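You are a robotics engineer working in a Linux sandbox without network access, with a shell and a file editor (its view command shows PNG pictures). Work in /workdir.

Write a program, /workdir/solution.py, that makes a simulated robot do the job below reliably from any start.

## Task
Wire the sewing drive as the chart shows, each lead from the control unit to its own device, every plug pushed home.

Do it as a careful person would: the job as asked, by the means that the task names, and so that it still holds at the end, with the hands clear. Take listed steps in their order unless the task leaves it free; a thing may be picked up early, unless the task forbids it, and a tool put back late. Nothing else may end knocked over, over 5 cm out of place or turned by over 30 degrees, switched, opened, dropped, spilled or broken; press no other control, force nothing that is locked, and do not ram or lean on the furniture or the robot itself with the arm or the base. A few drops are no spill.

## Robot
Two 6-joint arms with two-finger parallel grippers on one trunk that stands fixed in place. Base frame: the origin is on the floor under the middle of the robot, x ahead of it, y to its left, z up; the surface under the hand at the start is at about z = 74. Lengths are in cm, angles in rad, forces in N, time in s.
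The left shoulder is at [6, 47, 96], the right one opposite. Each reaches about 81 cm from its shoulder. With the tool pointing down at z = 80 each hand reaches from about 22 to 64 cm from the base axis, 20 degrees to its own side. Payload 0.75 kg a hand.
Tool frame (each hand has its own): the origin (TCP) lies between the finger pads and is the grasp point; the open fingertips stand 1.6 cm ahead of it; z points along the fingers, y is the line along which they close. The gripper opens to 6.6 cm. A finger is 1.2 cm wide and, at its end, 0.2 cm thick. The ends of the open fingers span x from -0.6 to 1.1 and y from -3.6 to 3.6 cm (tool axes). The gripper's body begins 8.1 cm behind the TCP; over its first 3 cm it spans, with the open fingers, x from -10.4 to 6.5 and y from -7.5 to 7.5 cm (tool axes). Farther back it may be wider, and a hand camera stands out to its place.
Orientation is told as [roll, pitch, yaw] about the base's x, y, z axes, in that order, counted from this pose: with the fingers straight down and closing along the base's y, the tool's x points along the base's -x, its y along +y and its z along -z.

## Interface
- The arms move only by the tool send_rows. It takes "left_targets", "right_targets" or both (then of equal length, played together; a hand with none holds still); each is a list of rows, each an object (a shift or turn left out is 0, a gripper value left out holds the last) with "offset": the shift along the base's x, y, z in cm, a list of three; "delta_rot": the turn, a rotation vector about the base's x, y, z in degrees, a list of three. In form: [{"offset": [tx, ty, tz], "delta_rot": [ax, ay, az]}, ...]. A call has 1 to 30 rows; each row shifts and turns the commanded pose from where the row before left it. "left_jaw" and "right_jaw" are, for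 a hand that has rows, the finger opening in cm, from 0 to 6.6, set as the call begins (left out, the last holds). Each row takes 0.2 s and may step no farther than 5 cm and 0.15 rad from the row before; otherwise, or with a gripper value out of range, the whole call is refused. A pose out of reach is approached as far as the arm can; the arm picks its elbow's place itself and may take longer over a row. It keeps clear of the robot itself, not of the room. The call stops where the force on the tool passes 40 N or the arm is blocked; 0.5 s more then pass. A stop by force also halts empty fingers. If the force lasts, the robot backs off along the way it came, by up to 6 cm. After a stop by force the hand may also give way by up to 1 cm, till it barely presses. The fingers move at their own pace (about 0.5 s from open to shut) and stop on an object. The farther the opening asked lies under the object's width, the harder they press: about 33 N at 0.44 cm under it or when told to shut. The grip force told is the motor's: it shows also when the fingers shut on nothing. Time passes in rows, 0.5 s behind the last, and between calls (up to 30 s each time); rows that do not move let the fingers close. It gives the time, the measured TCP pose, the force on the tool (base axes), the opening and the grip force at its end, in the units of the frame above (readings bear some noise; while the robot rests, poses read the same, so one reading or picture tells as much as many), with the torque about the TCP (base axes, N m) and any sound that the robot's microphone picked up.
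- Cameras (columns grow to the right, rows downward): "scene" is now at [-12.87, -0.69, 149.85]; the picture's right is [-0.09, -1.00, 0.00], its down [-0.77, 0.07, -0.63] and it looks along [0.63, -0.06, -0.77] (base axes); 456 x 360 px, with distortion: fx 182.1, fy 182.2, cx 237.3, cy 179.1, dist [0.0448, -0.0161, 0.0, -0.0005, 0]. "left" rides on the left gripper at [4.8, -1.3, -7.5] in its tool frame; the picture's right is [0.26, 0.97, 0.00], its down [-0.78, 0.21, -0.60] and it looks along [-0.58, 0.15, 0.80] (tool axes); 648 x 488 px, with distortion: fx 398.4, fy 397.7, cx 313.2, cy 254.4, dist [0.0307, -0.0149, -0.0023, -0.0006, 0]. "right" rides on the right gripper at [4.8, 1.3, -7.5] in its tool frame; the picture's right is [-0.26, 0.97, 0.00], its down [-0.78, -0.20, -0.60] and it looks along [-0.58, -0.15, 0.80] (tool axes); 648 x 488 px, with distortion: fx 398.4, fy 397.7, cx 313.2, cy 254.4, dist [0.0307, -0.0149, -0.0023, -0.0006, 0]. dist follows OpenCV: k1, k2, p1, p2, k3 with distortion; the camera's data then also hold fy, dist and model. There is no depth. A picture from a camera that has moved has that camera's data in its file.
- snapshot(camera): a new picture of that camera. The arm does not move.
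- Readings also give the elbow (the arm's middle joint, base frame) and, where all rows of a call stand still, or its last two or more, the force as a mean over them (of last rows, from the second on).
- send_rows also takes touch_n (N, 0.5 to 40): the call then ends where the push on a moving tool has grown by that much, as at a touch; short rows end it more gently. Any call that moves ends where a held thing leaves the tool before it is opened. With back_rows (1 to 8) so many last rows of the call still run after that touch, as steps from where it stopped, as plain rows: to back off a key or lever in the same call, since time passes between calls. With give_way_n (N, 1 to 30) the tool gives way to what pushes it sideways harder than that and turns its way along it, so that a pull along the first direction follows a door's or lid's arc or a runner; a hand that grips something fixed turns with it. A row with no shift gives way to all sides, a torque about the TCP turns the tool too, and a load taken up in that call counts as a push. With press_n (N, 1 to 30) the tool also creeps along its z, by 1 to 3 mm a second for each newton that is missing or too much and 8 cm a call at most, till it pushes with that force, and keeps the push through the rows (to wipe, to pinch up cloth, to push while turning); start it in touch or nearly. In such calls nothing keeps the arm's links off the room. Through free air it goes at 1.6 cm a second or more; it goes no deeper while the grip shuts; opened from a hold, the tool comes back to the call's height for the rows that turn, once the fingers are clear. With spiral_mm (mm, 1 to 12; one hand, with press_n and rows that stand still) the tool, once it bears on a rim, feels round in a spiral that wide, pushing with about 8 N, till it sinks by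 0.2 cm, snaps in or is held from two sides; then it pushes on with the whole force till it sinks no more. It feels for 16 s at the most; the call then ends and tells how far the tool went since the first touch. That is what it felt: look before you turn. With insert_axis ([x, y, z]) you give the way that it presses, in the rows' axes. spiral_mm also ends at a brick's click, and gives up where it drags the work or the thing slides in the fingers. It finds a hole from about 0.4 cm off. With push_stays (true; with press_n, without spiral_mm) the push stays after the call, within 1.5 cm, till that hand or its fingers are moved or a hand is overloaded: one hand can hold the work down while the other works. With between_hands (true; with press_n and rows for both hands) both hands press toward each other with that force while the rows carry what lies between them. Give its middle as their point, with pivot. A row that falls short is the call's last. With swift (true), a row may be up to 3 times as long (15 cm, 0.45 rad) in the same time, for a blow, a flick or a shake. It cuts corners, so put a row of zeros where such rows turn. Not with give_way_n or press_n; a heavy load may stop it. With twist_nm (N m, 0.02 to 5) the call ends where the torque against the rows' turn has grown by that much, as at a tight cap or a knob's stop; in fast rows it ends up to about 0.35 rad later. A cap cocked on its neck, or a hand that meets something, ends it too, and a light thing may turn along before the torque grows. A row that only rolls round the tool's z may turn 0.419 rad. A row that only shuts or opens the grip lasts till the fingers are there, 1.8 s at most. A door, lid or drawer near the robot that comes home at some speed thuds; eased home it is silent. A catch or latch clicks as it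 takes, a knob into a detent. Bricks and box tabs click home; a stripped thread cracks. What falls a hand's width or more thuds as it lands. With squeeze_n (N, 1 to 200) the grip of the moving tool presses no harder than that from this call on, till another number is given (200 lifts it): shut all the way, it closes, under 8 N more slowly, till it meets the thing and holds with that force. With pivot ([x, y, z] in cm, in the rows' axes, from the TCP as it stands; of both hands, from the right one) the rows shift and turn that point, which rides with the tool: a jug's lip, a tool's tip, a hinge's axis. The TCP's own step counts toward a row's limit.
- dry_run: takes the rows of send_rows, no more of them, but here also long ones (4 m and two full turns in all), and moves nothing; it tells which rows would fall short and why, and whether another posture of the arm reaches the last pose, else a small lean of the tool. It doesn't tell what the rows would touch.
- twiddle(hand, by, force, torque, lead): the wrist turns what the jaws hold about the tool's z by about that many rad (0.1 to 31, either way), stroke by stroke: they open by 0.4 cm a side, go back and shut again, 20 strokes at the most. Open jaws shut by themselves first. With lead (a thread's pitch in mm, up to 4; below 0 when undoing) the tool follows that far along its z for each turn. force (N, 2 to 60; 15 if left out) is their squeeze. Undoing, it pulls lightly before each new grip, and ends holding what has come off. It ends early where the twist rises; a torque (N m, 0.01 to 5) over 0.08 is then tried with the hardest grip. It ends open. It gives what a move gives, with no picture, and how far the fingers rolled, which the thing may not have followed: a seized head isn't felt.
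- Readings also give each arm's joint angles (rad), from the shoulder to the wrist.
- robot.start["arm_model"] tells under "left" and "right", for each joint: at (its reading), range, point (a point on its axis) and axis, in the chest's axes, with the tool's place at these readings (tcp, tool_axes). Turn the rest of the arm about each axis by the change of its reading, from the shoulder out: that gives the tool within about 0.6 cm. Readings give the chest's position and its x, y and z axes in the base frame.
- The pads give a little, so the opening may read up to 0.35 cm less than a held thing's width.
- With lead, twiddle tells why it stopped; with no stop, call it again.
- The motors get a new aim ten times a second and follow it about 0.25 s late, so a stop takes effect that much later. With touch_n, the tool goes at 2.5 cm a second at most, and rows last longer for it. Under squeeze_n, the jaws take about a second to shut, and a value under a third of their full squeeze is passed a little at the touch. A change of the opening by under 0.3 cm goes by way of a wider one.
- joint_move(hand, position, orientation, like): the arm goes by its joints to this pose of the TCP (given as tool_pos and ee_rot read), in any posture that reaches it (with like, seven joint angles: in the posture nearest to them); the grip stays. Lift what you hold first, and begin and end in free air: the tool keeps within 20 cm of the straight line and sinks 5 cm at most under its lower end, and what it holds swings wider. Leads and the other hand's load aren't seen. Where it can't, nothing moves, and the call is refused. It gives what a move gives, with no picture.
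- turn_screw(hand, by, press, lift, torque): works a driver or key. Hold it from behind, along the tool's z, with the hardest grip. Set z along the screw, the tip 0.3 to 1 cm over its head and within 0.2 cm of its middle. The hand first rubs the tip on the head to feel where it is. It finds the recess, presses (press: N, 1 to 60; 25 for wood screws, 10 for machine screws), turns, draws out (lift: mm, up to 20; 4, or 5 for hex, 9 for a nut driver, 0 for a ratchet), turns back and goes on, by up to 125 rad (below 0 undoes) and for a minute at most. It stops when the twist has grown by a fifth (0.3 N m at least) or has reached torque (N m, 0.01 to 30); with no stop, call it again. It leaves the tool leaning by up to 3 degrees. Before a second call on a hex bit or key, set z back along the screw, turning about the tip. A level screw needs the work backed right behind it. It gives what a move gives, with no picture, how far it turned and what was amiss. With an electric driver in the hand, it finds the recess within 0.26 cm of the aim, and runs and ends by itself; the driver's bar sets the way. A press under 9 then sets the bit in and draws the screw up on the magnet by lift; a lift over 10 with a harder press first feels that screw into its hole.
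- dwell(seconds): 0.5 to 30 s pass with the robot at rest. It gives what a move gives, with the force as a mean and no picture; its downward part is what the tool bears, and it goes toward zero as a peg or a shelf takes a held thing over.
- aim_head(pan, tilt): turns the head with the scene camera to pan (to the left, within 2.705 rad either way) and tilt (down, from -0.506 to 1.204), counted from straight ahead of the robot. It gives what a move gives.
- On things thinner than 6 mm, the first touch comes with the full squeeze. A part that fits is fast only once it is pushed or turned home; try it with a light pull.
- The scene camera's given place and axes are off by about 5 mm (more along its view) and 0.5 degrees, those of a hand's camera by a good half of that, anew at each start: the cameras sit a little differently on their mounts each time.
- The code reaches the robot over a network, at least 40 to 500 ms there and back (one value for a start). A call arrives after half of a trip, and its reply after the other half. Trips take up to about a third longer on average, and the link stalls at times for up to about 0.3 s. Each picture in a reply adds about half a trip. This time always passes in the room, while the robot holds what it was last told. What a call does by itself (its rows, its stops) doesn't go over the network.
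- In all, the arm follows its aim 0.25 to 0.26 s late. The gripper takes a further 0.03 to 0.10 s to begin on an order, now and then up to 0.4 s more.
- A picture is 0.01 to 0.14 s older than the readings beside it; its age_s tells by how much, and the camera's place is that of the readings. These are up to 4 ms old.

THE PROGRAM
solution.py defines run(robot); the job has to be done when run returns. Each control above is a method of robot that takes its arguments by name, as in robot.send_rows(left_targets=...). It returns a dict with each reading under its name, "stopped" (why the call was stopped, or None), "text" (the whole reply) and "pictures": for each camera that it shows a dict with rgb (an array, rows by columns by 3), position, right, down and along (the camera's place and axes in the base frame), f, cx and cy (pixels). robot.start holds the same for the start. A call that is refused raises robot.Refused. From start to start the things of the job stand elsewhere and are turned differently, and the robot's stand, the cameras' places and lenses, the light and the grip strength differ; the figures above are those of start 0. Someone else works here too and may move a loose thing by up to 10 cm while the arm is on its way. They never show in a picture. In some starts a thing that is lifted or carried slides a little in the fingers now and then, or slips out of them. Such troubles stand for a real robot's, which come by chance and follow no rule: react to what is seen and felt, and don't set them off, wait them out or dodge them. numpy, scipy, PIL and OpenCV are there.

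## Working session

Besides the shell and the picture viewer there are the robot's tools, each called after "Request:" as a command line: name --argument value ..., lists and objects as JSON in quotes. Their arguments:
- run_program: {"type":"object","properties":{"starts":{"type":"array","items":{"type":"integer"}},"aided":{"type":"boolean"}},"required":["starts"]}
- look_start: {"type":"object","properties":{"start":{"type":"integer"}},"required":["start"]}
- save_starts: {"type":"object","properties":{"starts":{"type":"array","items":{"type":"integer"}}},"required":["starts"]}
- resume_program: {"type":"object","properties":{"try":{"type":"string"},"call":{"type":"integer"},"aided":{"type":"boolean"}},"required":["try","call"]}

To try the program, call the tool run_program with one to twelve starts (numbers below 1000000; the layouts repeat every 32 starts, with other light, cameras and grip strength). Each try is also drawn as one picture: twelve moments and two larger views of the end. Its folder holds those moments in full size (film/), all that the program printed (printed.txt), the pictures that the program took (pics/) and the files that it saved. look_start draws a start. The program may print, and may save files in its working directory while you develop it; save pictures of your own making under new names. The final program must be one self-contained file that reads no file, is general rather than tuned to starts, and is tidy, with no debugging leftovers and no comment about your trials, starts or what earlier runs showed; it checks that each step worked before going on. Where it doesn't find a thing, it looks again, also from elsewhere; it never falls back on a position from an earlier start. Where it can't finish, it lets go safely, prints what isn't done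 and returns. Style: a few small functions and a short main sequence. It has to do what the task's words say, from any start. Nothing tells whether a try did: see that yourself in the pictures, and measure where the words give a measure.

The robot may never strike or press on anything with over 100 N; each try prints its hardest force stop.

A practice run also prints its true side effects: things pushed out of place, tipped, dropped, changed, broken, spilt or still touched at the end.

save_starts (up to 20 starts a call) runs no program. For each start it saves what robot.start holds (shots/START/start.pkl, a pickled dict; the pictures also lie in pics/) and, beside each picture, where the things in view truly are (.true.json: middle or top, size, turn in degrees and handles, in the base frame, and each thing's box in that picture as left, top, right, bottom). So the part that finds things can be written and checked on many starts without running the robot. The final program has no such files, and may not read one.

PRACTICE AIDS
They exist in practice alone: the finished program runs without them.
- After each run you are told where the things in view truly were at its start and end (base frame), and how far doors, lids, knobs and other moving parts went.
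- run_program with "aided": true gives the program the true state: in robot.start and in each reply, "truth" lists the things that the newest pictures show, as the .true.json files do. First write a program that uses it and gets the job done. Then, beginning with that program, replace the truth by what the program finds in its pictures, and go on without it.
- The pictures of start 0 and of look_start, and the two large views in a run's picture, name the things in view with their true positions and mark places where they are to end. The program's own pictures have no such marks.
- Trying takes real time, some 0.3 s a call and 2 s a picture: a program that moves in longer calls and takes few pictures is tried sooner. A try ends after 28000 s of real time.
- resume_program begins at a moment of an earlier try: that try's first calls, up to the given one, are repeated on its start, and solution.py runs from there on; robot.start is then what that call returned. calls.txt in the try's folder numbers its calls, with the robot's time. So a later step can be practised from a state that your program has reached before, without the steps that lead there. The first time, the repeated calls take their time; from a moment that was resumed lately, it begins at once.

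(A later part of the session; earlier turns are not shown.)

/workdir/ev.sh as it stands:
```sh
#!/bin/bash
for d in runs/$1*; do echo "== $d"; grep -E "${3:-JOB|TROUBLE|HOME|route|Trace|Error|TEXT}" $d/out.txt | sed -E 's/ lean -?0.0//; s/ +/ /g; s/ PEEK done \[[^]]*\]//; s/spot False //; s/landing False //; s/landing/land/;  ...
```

Request:
run_program --starts '[47,46,34,40,37,39,35,43]' --aided true

```text
start 47: the program ran to its end; ended at 1413 s after 700 calls; force stops 2, the hardest at 40 N; side effects: none; picture: runs/027_start47/film.png
truly, at the start (base frame, cm): yellow lead middle [36.5, -34.6, 74.3]; yellow plug middle [38.5, -48.4, 74.7], turned -163.0 degrees; yellow plug middle [42.1, -47.2, 74.7], turned -168.0 degrees; red lead middle [39.7, -34.6, 74.3]; red plug middle [39.1, -21.8, 74.7], turned -6.0 degrees; red plug middle [41.6, -21.8, 74.7], turned -1.0 degrees; blue lead middle [34.6, 11.7, 74.3]; blue plug middle [31.5, -1.3, 74.7], turned 156.0 degrees; green lead middle [35.8, 14.4, 74.5]; green plug middle [33.0, 28.6, 74.7], turned 1.0 degrees; green plug middle [39.8, 27.8, 74.7], turned -1.0 degrees; white lead middle [30.1, -20.4, 74.3]; white plug middle [33.1, -7.8, 74.7], turned -21.0 degrees; white plug middle [36.6, -9.1, 74.7], turned -22.0 degrees; wiring chart middle [64.9, -16.5, 87.3], turned -90.0 degrees
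truly, at the end (base frame, cm): yellow lead middle [39.5, 10.9, 76.1]; yellow plug middle [46.9, -3.6, 77.2], turned -90.0 degrees; yellow plug middle [47.0, 25.0, 77.2], turned 91.0 degrees; red lead middle [34.5, 1.9, 75.8]; red plug middle [45.9, -7.8, 77.2], turned 90.0 degrees; red plug middle [45.9, 10.5, 77.2], turned -90.0 degrees; blue lead middle [36.1, -24.7, 76.3]; blue plug middle [46.1, -32.0, 77.2], turned -90.0 degrees; blue plug middle [46.1, -12.0, 77.2], turned 90.0 degrees; green lead middle [35.2, -29.5, 75.3]; green plug middle [46.9, -16.2, 77.2], turned -90.0 degrees; green plug middle [46.9, -42.5, 77.2], turned -90.0 degrees; white lead middle [36.2, -35.3, 76.0]; white plug middle [45.9, -20.4, 77.2], turned -90.0 degrees; white plug middle [45.9, -51.5, 77.3], turned -97.0 degrees
the fingers did not close squarely on the red plug alone
the blue plug is not seen between the fingers as it should be
the right arm fell short: stopped in row 1 (right hand): the force on the tool passed its limit at 40 N (the readings are from after the stop); the commanded pose is now the measured one
the left arm fell short: out of reach
all plugs are home

start 46: the program ran to its end; ended at 3354 s after 1634 calls; force stops 0; side effects: none; picture: runs/027_start46/film.png
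truly, at the start (base frame, cm): yellow lead middle [39.5, -35.4, 74.3]; yellow plug middle [36.4, -49.0, 74.7], turned 175.0 degrees; yellow plug middle [40.2, -49.3, 74.7], turned 175.0 degrees; red lead middle [25.9, -39.8, 74.3]; red plug middle [28.2, -27.1, 74.7], turned -2.0 degrees; blue lead middle [37.0, 24.2, 74.3]; blue plug middle [35.9, 11.1, 74.7], turned -176.0 degrees; blue plug middle [39.7, 11.3, 74.7], turned -176.0 degrees; green lead middle [25.6, 12.8, 74.3]; green plug middle [29.5, 26.1, 74.7], turned -8.0 degrees; white lead middle [37.0, -15.4, 74.3]; white plug middle [32.4, -3.3, 74.7], turned 12.0 degrees; white plug middle [36.2, -2.5, 74.7], turned 12.0 degrees; wiring chart middle [65.1, -10.6, 87.3], turned -89.0 degrees
truly, at the end (base frame, cm): yellow lead middle [43.2, 15.7, 75.4]; yellow plug middle [47.0, 1.4, 77.2], turned -90.0 degrees; yellow plug middle [46.9, 30.0, 77.2], turned 90.0 degrees; red lead middle [36.5, 9.2, 76.1]; red plug middle [45.9, -2.8, 77.2], turned 91.0 degrees; red plug middle [45.8, 15.4, 77.2], turned 91.0 degrees; blue lead middle [35.9, -16.1, 78.6]; blue plug middle [46.1, -7.1, 77.2], turned 92.0 degrees; blue plug middle [46.1, -27.0, 77.2], turned -90.0 degrees; green lead middle [35.7, -25.5, 77.0]; green plug middle [46.9, -37.5, 77.2], turned 90.0 degrees; green plug middle [46.9, -11.2, 77.2], turned -77.0 degrees; white lead middle [37.2, -30.5, 76.9]; white plug middle [45.8, -15.4, 77.3], turned -91.0 degrees; white plug middle [45.8, -46.5, 77.2], turned -90.0 degrees
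the left arm fell short: stopped in row 3 (left hand): the held thing left the tool; the commanded pose is now the measured one
the red plug does not go into the motor socket of the control unit
the right arm fell short: out of reach
the red plug does not go into the motor socket of the control unit
the fingers did not close squarely on the blue plug alone
the right arm fell short: something holds it back
all plugs are home

start 34: the program ran to its end; ended at 2905 s after 1109 calls; force stops 0; side effects: none; picture: runs/027_start34/film.png
truly, at the start (base frame, cm): yellow lead middle [45.7, -22.1, 74.3]; yellow plug middle [42.6, -35.7, 74.7], turned 175.0 degrees; yellow plug middle [46.4, -36.0, 74.7], turned 175.0 degrees; red lead middle [45.3, -17.8, 74.5]; red plug middle [41.8, -6.1, 74.7], turned 23.0 degrees; red plug middle [45.3, -4.6, 74.7], turned 23.0 degrees; blue lead middle [40.3, 29.5, 74.3]; blue plug middle [43.5, 16.7, 74.7], turned -158.0 degrees; blue plug middle [47.0, 18.2, 74.7], turned -158.0 degrees; green lead middle [27.8, 29.7, 74.3]; green plug middle [30.4, 43.4, 74.7], turned -18.0 degrees; green plug middle [34.0, 42.2, 74.7], turned -18.0 degrees; white lead middle [35.7, -2.1, 74.3]; white plug middle [31.1, 10.0, 74.7], turned 13.0 degrees; white plug middle [34.8, 10.8, 74.7], turned 13.0 degrees; wiring chart middle [69.9, -1.5, 87.3], turned -90.0 degrees
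truly, at the end (base frame, cm): yellow lead middle [41.6, 25.6, 77.1]; yellow plug middle [51.9, 40.0, 77.2], turned -89.0 degrees; yellow plug middle [51.9, 11.4, 77.2], turned 91.0 degrees; red lead middle [32.8, 28.7, 75.0]; red plug middle [42.0, 23.6, 75.8], turned -70.0 degrees; red plug middle [31.8, 42.0, 75.0], turned 149.0 degrees; blue lead middle [39.7, -9.1, 75.9]; blue plug middle [51.0, -17.0, 77.1], turned 89.0 degrees; blue plug middle [51.1, 3.0, 77.1], turned -90.0 degrees; green lead middle [44.6, -14.7, 76.2]; green plug middle [52.0, -27.5, 77.2], turned -90.0 degrees; green plug middle [52.0, -1.2, 77.2], turned -91.0 degrees; white lead middle [41.7, -21.3, 75.6]; white plug middle [50.9, -36.5, 77.2], turned 89.0 degrees; white plug middle [50.8, -5.4, 77.2], turned -90.0 degrees
the fingers did not close squarely on the blue plug alone
the red lead is not in the motor socket of the control unit
the red lead is not in the motor socket of the device

start 40: the program ran to its end; ended at 1160 s after 656 calls; force stops 2, the hardest at 40 N; side effects: none; picture: runs/027_start40/film.png
truly, at the start (base frame, cm): yellow lead middle [41.8, -12.0, 74.8]; yellow plug middle [43.5, -20.6, 74.7], turned -146.0 degrees; yellow plug middle [46.6, -18.5, 74.7], turned -146.0 degrees; red lead middle [38.7, -19.1, 74.3]; red plug middle [38.3, -6.2, 74.7], turned -7.0 degrees; red plug middle [42.0, -6.5, 74.7], turned -6.0 degrees; blue lead middle [48.0, 28.8, 74.3]; blue plug middle [46.1, 14.9, 74.7], turned 180.0 degrees; blue plug middle [50.3, 17.0, 74.7], turned 171.0 degrees; green lead middle [45.7, 37.2, 74.5]; green plug middle [39.0, 47.7, 74.7], turned 10.0 degrees; green plug middle [42.1, 52.0, 74.7], turned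 20.0 degrees; white lead middle [33.9, 4.1, 74.3]; white plug middle [28.7, 15.9, 74.7], turned 16.0 degrees; white plug middle [32.3, 17.0, 74.7], turned 16.0 degrees; wiring chart middle [69.9, -1.5, 87.3], turned -90.0 degrees
truly, at the end (base frame, cm): yellow lead middle [43.1, 26.2, 76.1]; yellow plug middle [51.9, 40.0, 77.2], turned -88.0 degrees; red lead middle [40.7, 16.7, 75.1]; red plug middle [50.8, 7.4, 77.1], turned -95.0 degrees; red plug middle [50.8, 25.4, 77.2], turned -89.0 degrees; blue lead middle [40.6, -7.0, 75.1]; blue plug middle [50.9, -16.9, 77.2], turned -94.0 degrees; green lead middle [40.3, -13.8, 75.5]; green plug middle [52.0, -1.2, 77.2], turned 89.0 degrees; green plug middle [52.0, -27.5, 77.2], turned -90.0 degrees; white lead middle [41.3, -20.7, 75.4]; white plug middle [50.9, -5.4, 77.2], turned -90.0 degrees; white plug middle [50.9, -36.5, 77.2], turned -91.0 degrees
the right arm fell short: stopped in row 9 (right hand): the held thing left the tool; the commanded pose is now the measured one
the yellow plug sits too awkwardly in the fingers
all plugs are home

start 37: the program ran to its end; ended at 1715 s after 872 calls; force stops 1, the hardest at 40 N; side effects: none; picture: runs/027_start37/film.png
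truly, at the start (base frame, cm): yellow lead middle [42.6, -25.7, 74.3]; yellow plug middle [40.6, -39.5, 74.7], turned 179.0 degrees; yellow plug middle [44.4, -39.5, 74.7], turned 179.0 degrees; red lead middle [37.0, -22.9, 74.3]; red plug middle [38.0, -10.1, 74.7], turned -13.0 degrees; red plug middle [41.7, -10.9, 74.7], turned -16.0 degrees; blue lead middle [42.2, 19.9, 74.3]; blue plug middle [45.8, 7.3, 74.7], turned -156.0 degrees; blue plug middle [49.3, 8.8, 74.7], turned -156.0 degrees; green lead middle [43.9, 32.4, 74.3]; green plug middle [38.4, 45.2, 74.7], turned 16.0 degrees; green plug middle [42.0, 46.2, 74.7], turned 15.0 degrees; white lead middle [33.3, -12.8, 74.3]; white plug middle [30.2, -1.0, 74.7], turned 22.0 degrees; white plug middle [33.7, 0.4, 74.7], turned 22.0 degrees; wiring chart middle [69.9, -6.5, 87.3], turned -90.0 degrees
truly, at the end (base frame, cm): yellow lead middle [40.9, 20.6, 75.7]; yellow plug middle [51.9, 35.0, 77.2], turned 90.0 degrees; yellow plug middle [51.9, 6.4, 77.2], turned -91.0 degrees; red lead middle [43.4, 13.7, 75.4]; red plug middle [50.8, 2.2, 77.2], turned -90.0 degrees; red plug middle [50.9, 20.5, 77.2], turned -90.0 degrees; blue lead middle [42.4, -9.6, 76.3]; blue plug middle [51.0, -2.0, 77.2], turned -90.0 degrees; blue plug middle [51.1, -22.0, 77.2], turned -90.0 degrees; green lead middle [40.3, -19.0, 75.3]; green plug middle [51.9, -32.5, 77.2], turned -90.0 degrees; white lead middle [41.3, -25.6, 75.3]; white plug middle [50.9, -41.4, 77.2], turned -93.0 degrees
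the right arm fell short: out of reach
the right arm fell short: out of reach
the right arm fell short: out of reach
the right arm fell short: out of reach
the right arm fell short: stopped in row 5 (right hand): the held thing left the tool; the commanded pose is now the measured one
the right arm fell short: stopped in row 1 (right hand): the force on the tool passed its limit at 40 N (the readings are from after the stop); the commanded pose is now the measured one
all plugs are home

start 39: the program ran to its end; ended at 1233 s after 652 calls; force stops 0; side effects: none; picture: runs/027_start39/film.png
truly, at the start (base frame, cm): yellow lead middle [33.3, -14.6, 74.3]; yellow plug middle [40.5, -26.7, 74.7], turned -142.0 degrees; yellow plug middle [43.3, -24.2, 74.7], turned -142.0 degrees; red lead middle [31.9, -26.5, 74.3]; red plug middle [24.3, -16.1, 74.7], turned 28.0 degrees; red plug middle [27.6, -14.3, 74.7], turned 28.0 degrees; blue lead middle [38.1, 35.9, 74.4]; blue plug middle [39.9, 25.5, 74.7], turned -155.0 degrees; blue plug middle [43.3, 27.1, 74.7], turned -155.0 degrees; green lead middle [33.4, 32.4, 74.3]; green plug middle [32.7, 46.4, 74.7], turned -5.0 degrees; green plug middle [36.5, 46.1, 74.7], turned -5.0 degrees; white lead middle [33.3, -4.4, 74.4]; white plug middle [30.4, 8.1, 74.7], turned 9.0 degrees; white plug middle [33.7, 8.6, 74.7], turned 5.0 degrees; wiring chart middle [64.1, -4.6, 87.3], turned -88.0 degrees
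truly, at the end (base frame, cm): yellow lead middle [35.6, 25.7, 75.3]; yellow plug middle [47.0, 11.4, 77.2], turned -90.0 degrees; yellow plug middle [46.9, 40.0, 77.2], turned -90.0 degrees; red lead middle [34.5, 15.3, 75.8]; red plug middle [45.8, 7.2, 77.2], turned 89.0 degrees; red plug middle [45.9, 25.5, 77.1], turned -90.0 degrees; blue lead middle [43.5, -5.0, 75.7]; blue plug middle [46.0, -17.0, 77.2], turned 90.0 degrees; blue plug middle [46.1, 3.0, 77.2], turned -90.0 degrees; green lead middle [35.2, -14.3, 75.8]; green plug middle [46.9, -1.2, 77.2], turned -91.0 degrees; green plug middle [47.0, -27.5, 77.2], turned -90.0 degrees; white lead middle [36.3, -21.0, 75.5]; white plug middle [45.9, -5.4, 77.2], turned -90.0 degrees; white plug middle [45.9, -36.4, 77.2], turned -91.0 degrees
the white plug is no longer where it was seen
all plugs are home

start 35: the program ran to its end; ended at 1243 s after 624 calls; force stops 0; side effects: none; picture: runs/027_start35/film.png
truly, at the start (base frame, cm): yellow lead middle [48.4, -23.1, 74.3]; yellow plug middle [46.0, -36.6, 74.7], turned 172.0 degrees; yellow plug middle [49.7, -37.1, 74.7], turned 172.0 degrees; red lead middle [32.1, -34.4, 74.3]; red plug middle [28.6, -21.9, 74.7], turned 7.0 degrees; red plug middle [32.4, -21.5, 74.7], turned 7.0 degrees; blue lead middle [47.3, 29.6, 74.3]; blue plug middle [41.0, 18.0, 74.7], turned 160.0 degrees; blue plug middle [44.6, 16.7, 74.7], turned 160.0 degrees; green lead middle [38.7, 26.7, 74.3]; green plug middle [36.2, 39.8, 74.7], turned 15.0 degrees; green plug middle [39.9, 40.8, 74.7], turned 15.0 degrees; white lead middle [36.2, -6.9, 74.3]; white plug middle [28.8, 3.7, 74.7], turned 26.0 degrees; white plug middle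 [32.3, 5.4, 74.7], turned 26.0 degrees; wiring chart middle [69.9, -6.5, 87.3], turned -90.0 degrees
truly, at the end (base frame, cm): yellow lead middle [41.6, 20.6, 75.5]; yellow plug middle [51.9, 35.0, 77.2], turned -90.0 degrees; yellow plug middle [52.0, 6.4, 77.2], turned 90.0 degrees; red lead middle [48.1, 13.2, 76.6]; red plug middle [50.9, 20.5, 77.2], turned 90.0 degrees; red plug middle [50.9, 2.3, 77.2], turned 87.0 degrees; blue lead middle [39.1, -12.7, 75.2]; blue plug middle [51.0, -22.0, 77.2], turned -90.0 degrees; blue plug middle [51.0, -2.0, 77.2], turned -89.0 degrees; green lead middle [42.4, -19.6, 75.6]; green plug middle [52.0, -32.5, 77.2], turned -90.0 degrees; green plug middle [51.9, -6.2, 77.2], turned -90.0 degrees; white lead middle [41.8, -25.9, 75.5]; white plug middle [51.0, -41.5, 77.2], turned 89.0 degrees; white plug middle [50.9, -10.4, 77.2], turned -90.0 degrees
all plugs are home

start 43: the program ran to its end; ended at 1510 s after 820 calls; force stops 3, the hardest at 40 N; side effects: none; picture: runs/027_start43/film.png
truly, at the start (base frame, cm): yellow lead middle [45.2, -3.4, 74.3]; yellow plug middle [46.4, -15.0, 74.7], turned 163.0 degrees; yellow plug middle [50.0, -16.0, 74.7], turned 163.0 degrees; red lead middle [35.8, -23.9, 74.3]; red plug middle [32.0, -11.5, 74.7], turned 9.0 degrees; red plug middle [35.8, -10.9, 74.7], turned 9.0 degrees; blue lead middle [44.7, 28.7, 74.3]; blue plug middle [38.0, 17.4, 74.7], turned 158.0 degrees; blue plug middle [41.5, 15.9, 74.7], turned 158.0 degrees; green lead middle [33.0, 31.8, 74.3]; green plug middle [33.4, 45.7, 74.7], turned -9.0 degrees; green plug middle [37.1, 45.1, 74.7], turned -9.0 degrees; white lead middle [47.6, -4.2, 74.6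]; white plug middle [41.2, 6.1, 74.7], turned 32.0 degrees; white plug middle [44.4, 8.1, 74.7], turned 32.0 degrees; wiring chart middle [69.2, 4.3, 87.3], turned -89.0 degrees
truly, at the end (base frame, cm): yellow lead middle [41.1, 29.4, 75.4]; yellow plug middle [51.9, 16.4, 77.2], turned -90.0 degrees; yellow plug middle [51.9, 45.0, 77.2], turned -89.0 degrees; red lead middle [41.5, 24.6, 77.6]; red plug middle [50.9, 30.5, 77.2], turned -89.0 degrees; red plug middle [50.9, 12.2, 77.2], turned 89.0 degrees; blue lead middle [39.0, -1.7, 75.4]; blue plug middle [51.0, -12.0, 77.2], turned -90.0 degrees; blue plug middle [51.1, 8.1, 77.2], turned -92.0 degrees; green lead middle [40.2, -8.9, 75.8]; green plug middle [51.9, -22.5, 77.2], turned 90.0 degrees; green plug middle [52.0, 3.8, 77.2], turned 90.0 degrees; white lead middle [43.9, -17.7, 75.4]; white plug middle [50.9, -0.4, 77.2], turned 91.0 degrees; white plug middle [50.8, -31.5, 77.2], turned -91.0 degrees
the white plug sits too awkwardly in the fingers
the white plug sits too awkwardly in the fingers
all plugs are home
```

```bash
cd /workdir; ./ev.sh 027_start34 150 | sed -E 's/ grasp [0-9.]+//' | awk 'NR<=52'; ./ev.sh 027_start34 150 | wc -l
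```

```text
== runs/027_start34
39 JOB left red cost 9.8 -0.10 pitch 28 back from (-10.6 -9.1 y 109) spot (-12.0 8.6 y -120) land (-12.0 42.0 y 61) to None
60 JOB left green cost 12.6 -0.10 pitch 20 back from (-18.7 38.3 y 70) spot (-12.0 2.6 y 59) land (-19.0 22.0 y 81) to None
86 JOB right green cost 3.2 -0.10 pitch 28 from (-13.0 3.9 y 29) land (-17.0 -32.0 y -77) to -4.20
135 HOME green -4.20 r(-12.0 8.7 1.7 y-133 t53) g(-16.0 -33.4 0.7 y-86 t90) g(-0.5 -4.2 3.2 y0 t90)
137 JOB right green cost 0.3 -0.10 pitch 20 from (-16.0 -32.5 y -90) to -30.50
178 HOME green -30.50 r(-12.0 8.7 1.7 y-133 t53) g(-0.5 -30.5 3.2 y-1 t91) g(-0.5 -4.2 3.2 y-1 t90)
183 JOB left blue cost 21.7 -0.55 pitch 40 from (-5.5 15.3 y -69) land (-17.0 12.0 y 95) to 0.00
226 HOME blue 0.00 r(-11.5 8.4 1.7 y-118 t53) b(-16.7 15.1 0.7 y-105 t88) b(-1.4 0.0 3.3 y-1 t88)
228 JOB right blue cost 8.8 -0.95 pitch 40 crossed from (-16.8 15.0 y 80) to -20.00
277 JOB right blue cost 6.2 0.90 pitch 20 lean -0.2 tip -0.8 from (-2.5 -19.8 1.0 yaw 29) roll -90 spot (-2.5 -19.8 0.6 yaw 29) to None
277 route 24 0.02
290 JOB right blue cost 11.7 0.35 pitch 20 lean -0.2 tip -0.8 from (-2.4 -19.8 1.0 yaw 29) roll -90 spot (-2.4 -19.8 0.6 yaw 29) to None
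290 route 24 0.05
303 JOB right blue cost 4.4 -0.10 pitch 20 from (-2.4 -19.6 y 40) to -20.00
305 TROUBLE replan rolled
307 JOB left blue cost 0.3 -0.10 pitch 35 from (-1.5 0.0 3.2 yaw 0) spot (-12.0 0.0 y 29) to None
326 TEXT heard: pop
336 JOB left red cost 1.2 -0.10 pitch 35 from (-8.1 36.8 y 70) land (-12.0 32.0 y 96) to 4.20
379 HOME red 4.20 r(-1.6 4.2 3.2 y179 t89)
383 JOB left red cost 0.3 -0.10 pitch 10 from (-11.1 24.8 y 40) to 22.50
385 TROUBLE replan rolled
387 JOB left red cost 3.9 -0.10 pitch 20 tip 0.8 from (-11.3 24.4 1.3 yaw 46) roll 80 spot (-11.3 24.4 0.9 yaw 46) to None
401 JOB left red cost 0.3 -0.10 pitch 10 from (-13.3 24.6 y 59) to 22.50
403 TROUBLE replan rolled
405 JOB left red cost 6.5 -0.10 pitch -14 tip -0.8 from (-13.3 24.3 1.3 yaw 56) roll 80 spot (-13.3 24.3 0.9 yaw 56) to None
418 JOB left red cost 0.3 -0.10 pitch 10 from (-12.4 24.3 y 40) to 22.50
420 TROUBLE replan rolled
422 JOB left red cost 12.6 -0.10 pitch 20 lean -0.1 tip 0.8 from (-12.6 24.1 1.3 yaw 39) roll 74 spot (-12.6 24.1 0.9 yaw 39) to None
435 JOB left red cost 0.3 -0.10 pitch 10 from (-15.4 24.3 y 59) to 22.50
437 TROUBLE replan rolled
439 JOB left red cost 0.1 -0.10 pitch 20 from (-1.5 4.2 3.2 yaw 0) spot (-9.0 6.2 y -90) to None
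454 TEXT heard: pop
463 JOB left red cost 1.5 -0.10 pitch 35 from (-15.3 24.6 y 80) land (-17.0 24.0 y 83) to 4.20
465 TROUBLE replan rolled
469 JOB left red cost 12.5 -0.10 pitch 20 tip -0.8 from (-15.4 23.8 1.4 yaw 70) roll 79 spot (-15.0 20.5 y -120) land (-17.0 48.0 y 94) to N
492 JOB left red cost 1.5 -0.10 pitch 35 from (-13.6 20.1 y -120) land (-17.0 24.0 y 83) to 4.20
495 TROUBLE replan rolled
497 JOB left red cost 17.4 -0.10 pitch 20 back lean -0.3 tip -0.8 from (-13.1 20.7 1.2 yaw -125) roll 62 spot (-13.5 20.6 y -120) land (-19.
520 JOB left red cost 1.5 -0.10 pitch 35 from (-11.4 20.3 y -120) land (-17.0 24.0 y 83) to 4.20
523 TROUBLE replan rolled
530 JOB right yellow cost 10.1 -0.10 pitch 20 from (-9.7 -37.8 y -90) spot (-13.5 4.6 y 59) land (-14.5 -16.0 y -92) to None
555 JOB left yellow cost 1.5 -0.55 pitch 0 from (-14.7 4.5 y 40) land (-12.0 10.0 y -96) to 37.00
603 HOME yellow 37.00 y(-0.6 37.0 3.2 y1 t90) y(-11.8 13.7 0.7 y110 t90) r(-10.5 20.6 1.8 y20 t59)
605 JOB left yellow cost 1.0 -0.10 pitch 10 from (-12.1 14.7 y -69) to 8.40
648 HOME yellow 8.40 y(-0.6 8.4 3.2 y-179 t90) r(-10.5 20.6 1.8 y20 t59)
680 JOB left red cost 2.0 -0.10 pitch 35 from (-10.3 20.6 y -109) land (-19.0 24.0 y 88) to 4.20
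682 TROUBLE replan rolled
689 JOB right white cost 1.9 -0.10 pitch 35 from (-17.8 5.7 y 100) land (-17.0 -40.0 y -75) to -8.40
730 HOME white -8.40 r(-10.5 20.6 1.8 y20 t59) w(-23.4 -40.5 0.7 y89 t90) w(-1.7 -8.4 3.2 y-1 t90)
732 JOB right white cost 0.7 -0.10 pitch 28 from (-23.4 -40.6 y -90) to -39.50
765 HOME white -39.50 r(-10.5 20.6 1.8 y20 t59) w(-1.6 -39.5 3.2 y179 t90) w(-1.7 -8.4 3.2 y-1 t90)
130
```

```bash
cd /workdir && cp -r src src_v7 && wc -l src/*.py && ./ev.sh 027_start34 160 | tail -80
```

```text
   90 src/a_base.py
  102 src/b_rig.py
  166 src/c_view.py
  184 src/ce_plugs.py
  226 src/d_arm.py
  164 src/e_table.py
  361 src/f_plan.py
  514 src/g_work.py
 1807 total
732 JOB right white cost 0.7 grasp 0.1 -0.10 pitch 28 from (-23.4 -40.6 y -90) to -39.50
765 HOME white -39.50 r(-10.5 20.6 1.8 y20 t59) w(-1.6 -39.5 3.2 y179 t90) w(-1.7 -8.4 3.2 y-1 t90)
769 JOB right blue cost 33.2 grasp 2.8 -0.55 pitch 20 tip -0.8 crossed from (-6.4 -17.4 1.0 yaw 59) roll -90 spot (-16.5 -15.5 y 150) land (-12.0 -48.0 y -82) t
800 JOB right blue cost 21.4 grasp 0.5 -0.10 pitch 20 from (-16.5 -18.0 y 149) land (-19.0 -2.0 y 90) to -20.00
842 HOME blue -20.00 r(-10.5 20.6 1.8 y20 t59) b(-1.5 -19.9 3.1 y179 t92) b(-15.7 -8.2 1.0 y60 t90)
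847 JOB right blue cost 15.0 grasp 3.6 -0.10 pitch 20 tip 0.8 from (-15.7 -8.2 1.0 yaw 70) roll -90 spot (-13.5 4.5 y 29) to None
855 TROUBLE the fingers did not close squarely on the blue plug alone
864 JOB left blue cost 20.0 grasp 7.5 -0.95 pitch 28 back crossed from (-15.7 -7.9 y 80) spot (-13.5 4.5 y 29) to None
879 JOB left blue cost 2.9 grasp 1.0 -0.10 pitch 35 from (-13.2 5.1 y 50) to 0.00
912 HOME blue 0.00 b(-1.5 -20.0 3.1 y179 t91) b(-1.4 0.0 3.1 y0 t91)
916 JOB left red cost 2.0 grasp 0.3 -0.10 pitch 10 from (-10.3 20.6 y -100) land (-14.5 4.0 y -106) to 22.50
918 TROUBLE replan rolled
920 JOB left red cost 17.6 grasp 14.7 -0.10 pitch 28 from (-20.7 39.2 y 40) land (-10.0 22.0 y 93) to 4.20
923 TROUBLE replan rolled
927 JOB left red cost 16.0 grasp 14.3 -0.10 pitch 10 from (-10.3 20.6 y -100) land (-14.5 4.0 y -106) to 22.50
929 TROUBLE replan rolled
931 JOB left red cost 17.6 grasp 14.7 -0.10 pitch 28 from (-20.7 39.2 y 40) land (-10.0 22.0 y 93) to 4.20
934 TROUBLE replan rolled
938 JOB left red cost 16.0 grasp 14.3 -0.10 pitch 10 from (-10.3 20.6 y -100) land (-14.5 4.0 y -106) to 22.50
940 TROUBLE replan rolled
942 JOB left red cost 17.6 grasp 14.7 -0.10 pitch 28 from (-20.7 39.2 y 40) land (-10.0 22.0 y 93) to 4.20
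945 TROUBLE replan rolled
949 JOB left red cost 16.0 grasp 14.3 -0.10 pitch 10 from (-10.3 20.6 y -100) land (-14.5 4.0 y -106) to 22.50
951 TROUBLE replan rolled
953 JOB left red cost 17.6 grasp 14.7 -0.10 pitch 28 from (-20.7 39.2 y 40) land (-10.0 22.0 y 93) to 4.20
956 TROUBLE replan rolled
960 JOB left red cost 16.0 grasp 14.3 -0.10 pitch 10 from (-10.3 20.6 y -100) land (-14.5 4.0 y -106) to 22.50
962 TROUBLE replan rolled
964 JOB left red cost 17.6 grasp 14.7 -0.10 pitch 28 from (-20.7 39.2 y 40) land (-10.0 22.0 y 93) to 4.20
967 TROUBLE replan rolled
971 JOB left red cost 16.0 grasp 14.3 -0.10 pitch 10 from (-10.3 20.6 y -100) land (-14.5 4.0 y -106) to 22.50
973 TROUBLE replan rolled
975 JOB left red cost 17.6 grasp 14.7 -0.10 pitch 28 from (-20.7 39.2 y 40) land (-10.0 22.0 y 93) to 4.20
978 TROUBLE replan rolled
982 JOB left red cost 16.0 grasp 14.3 -0.10 pitch 10 from (-10.3 20.6 y -100) land (-14.5 4.0 y -106) to 22.50
984 TROUBLE replan rolled
986 JOB left red cost 17.6 grasp 14.7 -0.10 pitch 28 from (-20.7 39.2 y 40) land (-10.0 22.0 y 93) to 4.20
989 TROUBLE replan rolled
993 JOB left red cost 16.0 grasp 14.3 -0.10 pitch 10 from (-10.3 20.6 y -100) land (-14.5 4.0 y -106) to 22.50
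995 TROUBLE replan rolled
997 JOB left red cost 17.6 grasp 14.7 -0.10 pitch 28 from (-20.7 39.2 y 40) land (-10.0 22.0 y 93) to 4.20
1000 TROUBLE replan rolled
1004 JOB left red cost 16.0 grasp 14.3 -0.10 pitch 10 from (-10.3 20.6 y -100) land (-14.5 4.0 y -106) to 22.50
1006 TROUBLE replan rolled
1008 JOB left red cost 17.6 grasp 14.7 -0.10 pitch 28 from (-20.7 39.2 y 40) land (-10.0 22.0 y 93) to 4.20
1011 TROUBLE replan rolled
1015 JOB left red cost 16.0 grasp 14.3 -0.10 pitch 10 from (-10.3 20.6 y -100) land (-14.5 4.0 y -106) to 22.50
1017 TROUBLE replan rolled
1019 JOB left red cost 17.6 grasp 14.7 -0.10 pitch 28 from (-20.7 39.2 y 40) land (-10.0 22.0 y 93) to 4.20
1022 TROUBLE replan rolled
1026 JOB left red cost 15.9 grasp 14.3 -0.10 pitch 10 from (-10.3 20.6 y -100) land (-14.5 4.0 y -106) to 22.50
1028 TROUBLE replan rolled
1030 JOB left red cost 17.6 grasp 14.7 -0.10 pitch 28 from (-20.7 39.2 y 40) land (-10.0 22.0 y 93) to 4.20
1033 TROUBLE replan rolled
1037 JOB left red cost 15.9 grasp 14.3 -0.10 pitch 10 from (-10.3 20.6 y -100) land (-14.5 4.0 y -106) to 22.50
1039 TROUBLE replan rolled
1041 JOB left red cost 17.6 grasp 14.7 -0.10 pitch 28 from (-20.7 39.2 y 40) land (-10.0 22.0 y 93) to 4.20
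1044 TROUBLE replan rolled
1048 JOB left red cost 15.9 grasp 14.3 -0.10 pitch 10 from (-10.3 20.6 y -100) land (-14.5 4.0 y -106) to 22.50
1050 TROUBLE replan rolled
1052 JOB left red cost 17.6 grasp 14.7 -0.10 pitch 28 from (-20.7 39.2 y 40) land (-10.0 22.0 y 93) to 4.20
1055 TROUBLE replan rolled
1059 JOB left red cost 15.9 grasp 14.3 -0.10 pitch 10 from (-10.3 20.6 y -100) land (-14.5 4.0 y -106) to 22.50
1061 TROUBLE replan rolled
1063 JOB left red cost 17.6 grasp 14.7 -0.10 pitch 28 from (-20.7 39.2 y 40) land (-10.0 22.0 y 93) to 4.20
1066 TROUBLE replan rolled
1070 JOB left red cost 15.9 grasp 14.3 -0.10 pitch 10 from (-10.3 20.6 y -100) land (-14.5 4.0 y -106) to 22.50
1072 TROUBLE replan rolled
1074 JOB left red cost 17.6 grasp 14.7 -0.10 pitch 28 from (-20.7 39.2 y 40) land (-10.0 22.0 y 93) to 4.20
1077 TROUBLE replan rolled
1081 JOB left red cost 15.9 grasp 14.3 -0.10 pitch 10 from (-10.3 20.7 y -100) land (-14.5 4.0 y -106) to 22.50
1083 TROUBLE replan rolled
1085 JOB left red cost 17.6 grasp 14.7 -0.10 pitch 28 from (-20.7 39.2 y 40) land (-10.0 22.0 y 93) to 4.20
1088 TROUBLE replan rolled
1092 JOB left red cost 15.9 grasp 14.3 -0.10 pitch 10 from (-10.3 20.6 y -100) land (-14.5 4.0 y -106) to 22.50
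1094 TROUBLE replan rolled
1096 JOB left red cost 17.6 grasp 14.7 -0.10 pitch 28 from (-20.7 39.2 y 40) land (-10.0 22.0 y 93) to 4.20
1099 TROUBLE replan rolled
1103 JOB left red cost 15.9 grasp 14.3 -0.10 pitch 10 from (-10.3 20.6 y -100) land (-14.5 4.0 y -106) to 22.50
1105 TROUBLE replan rolled
```

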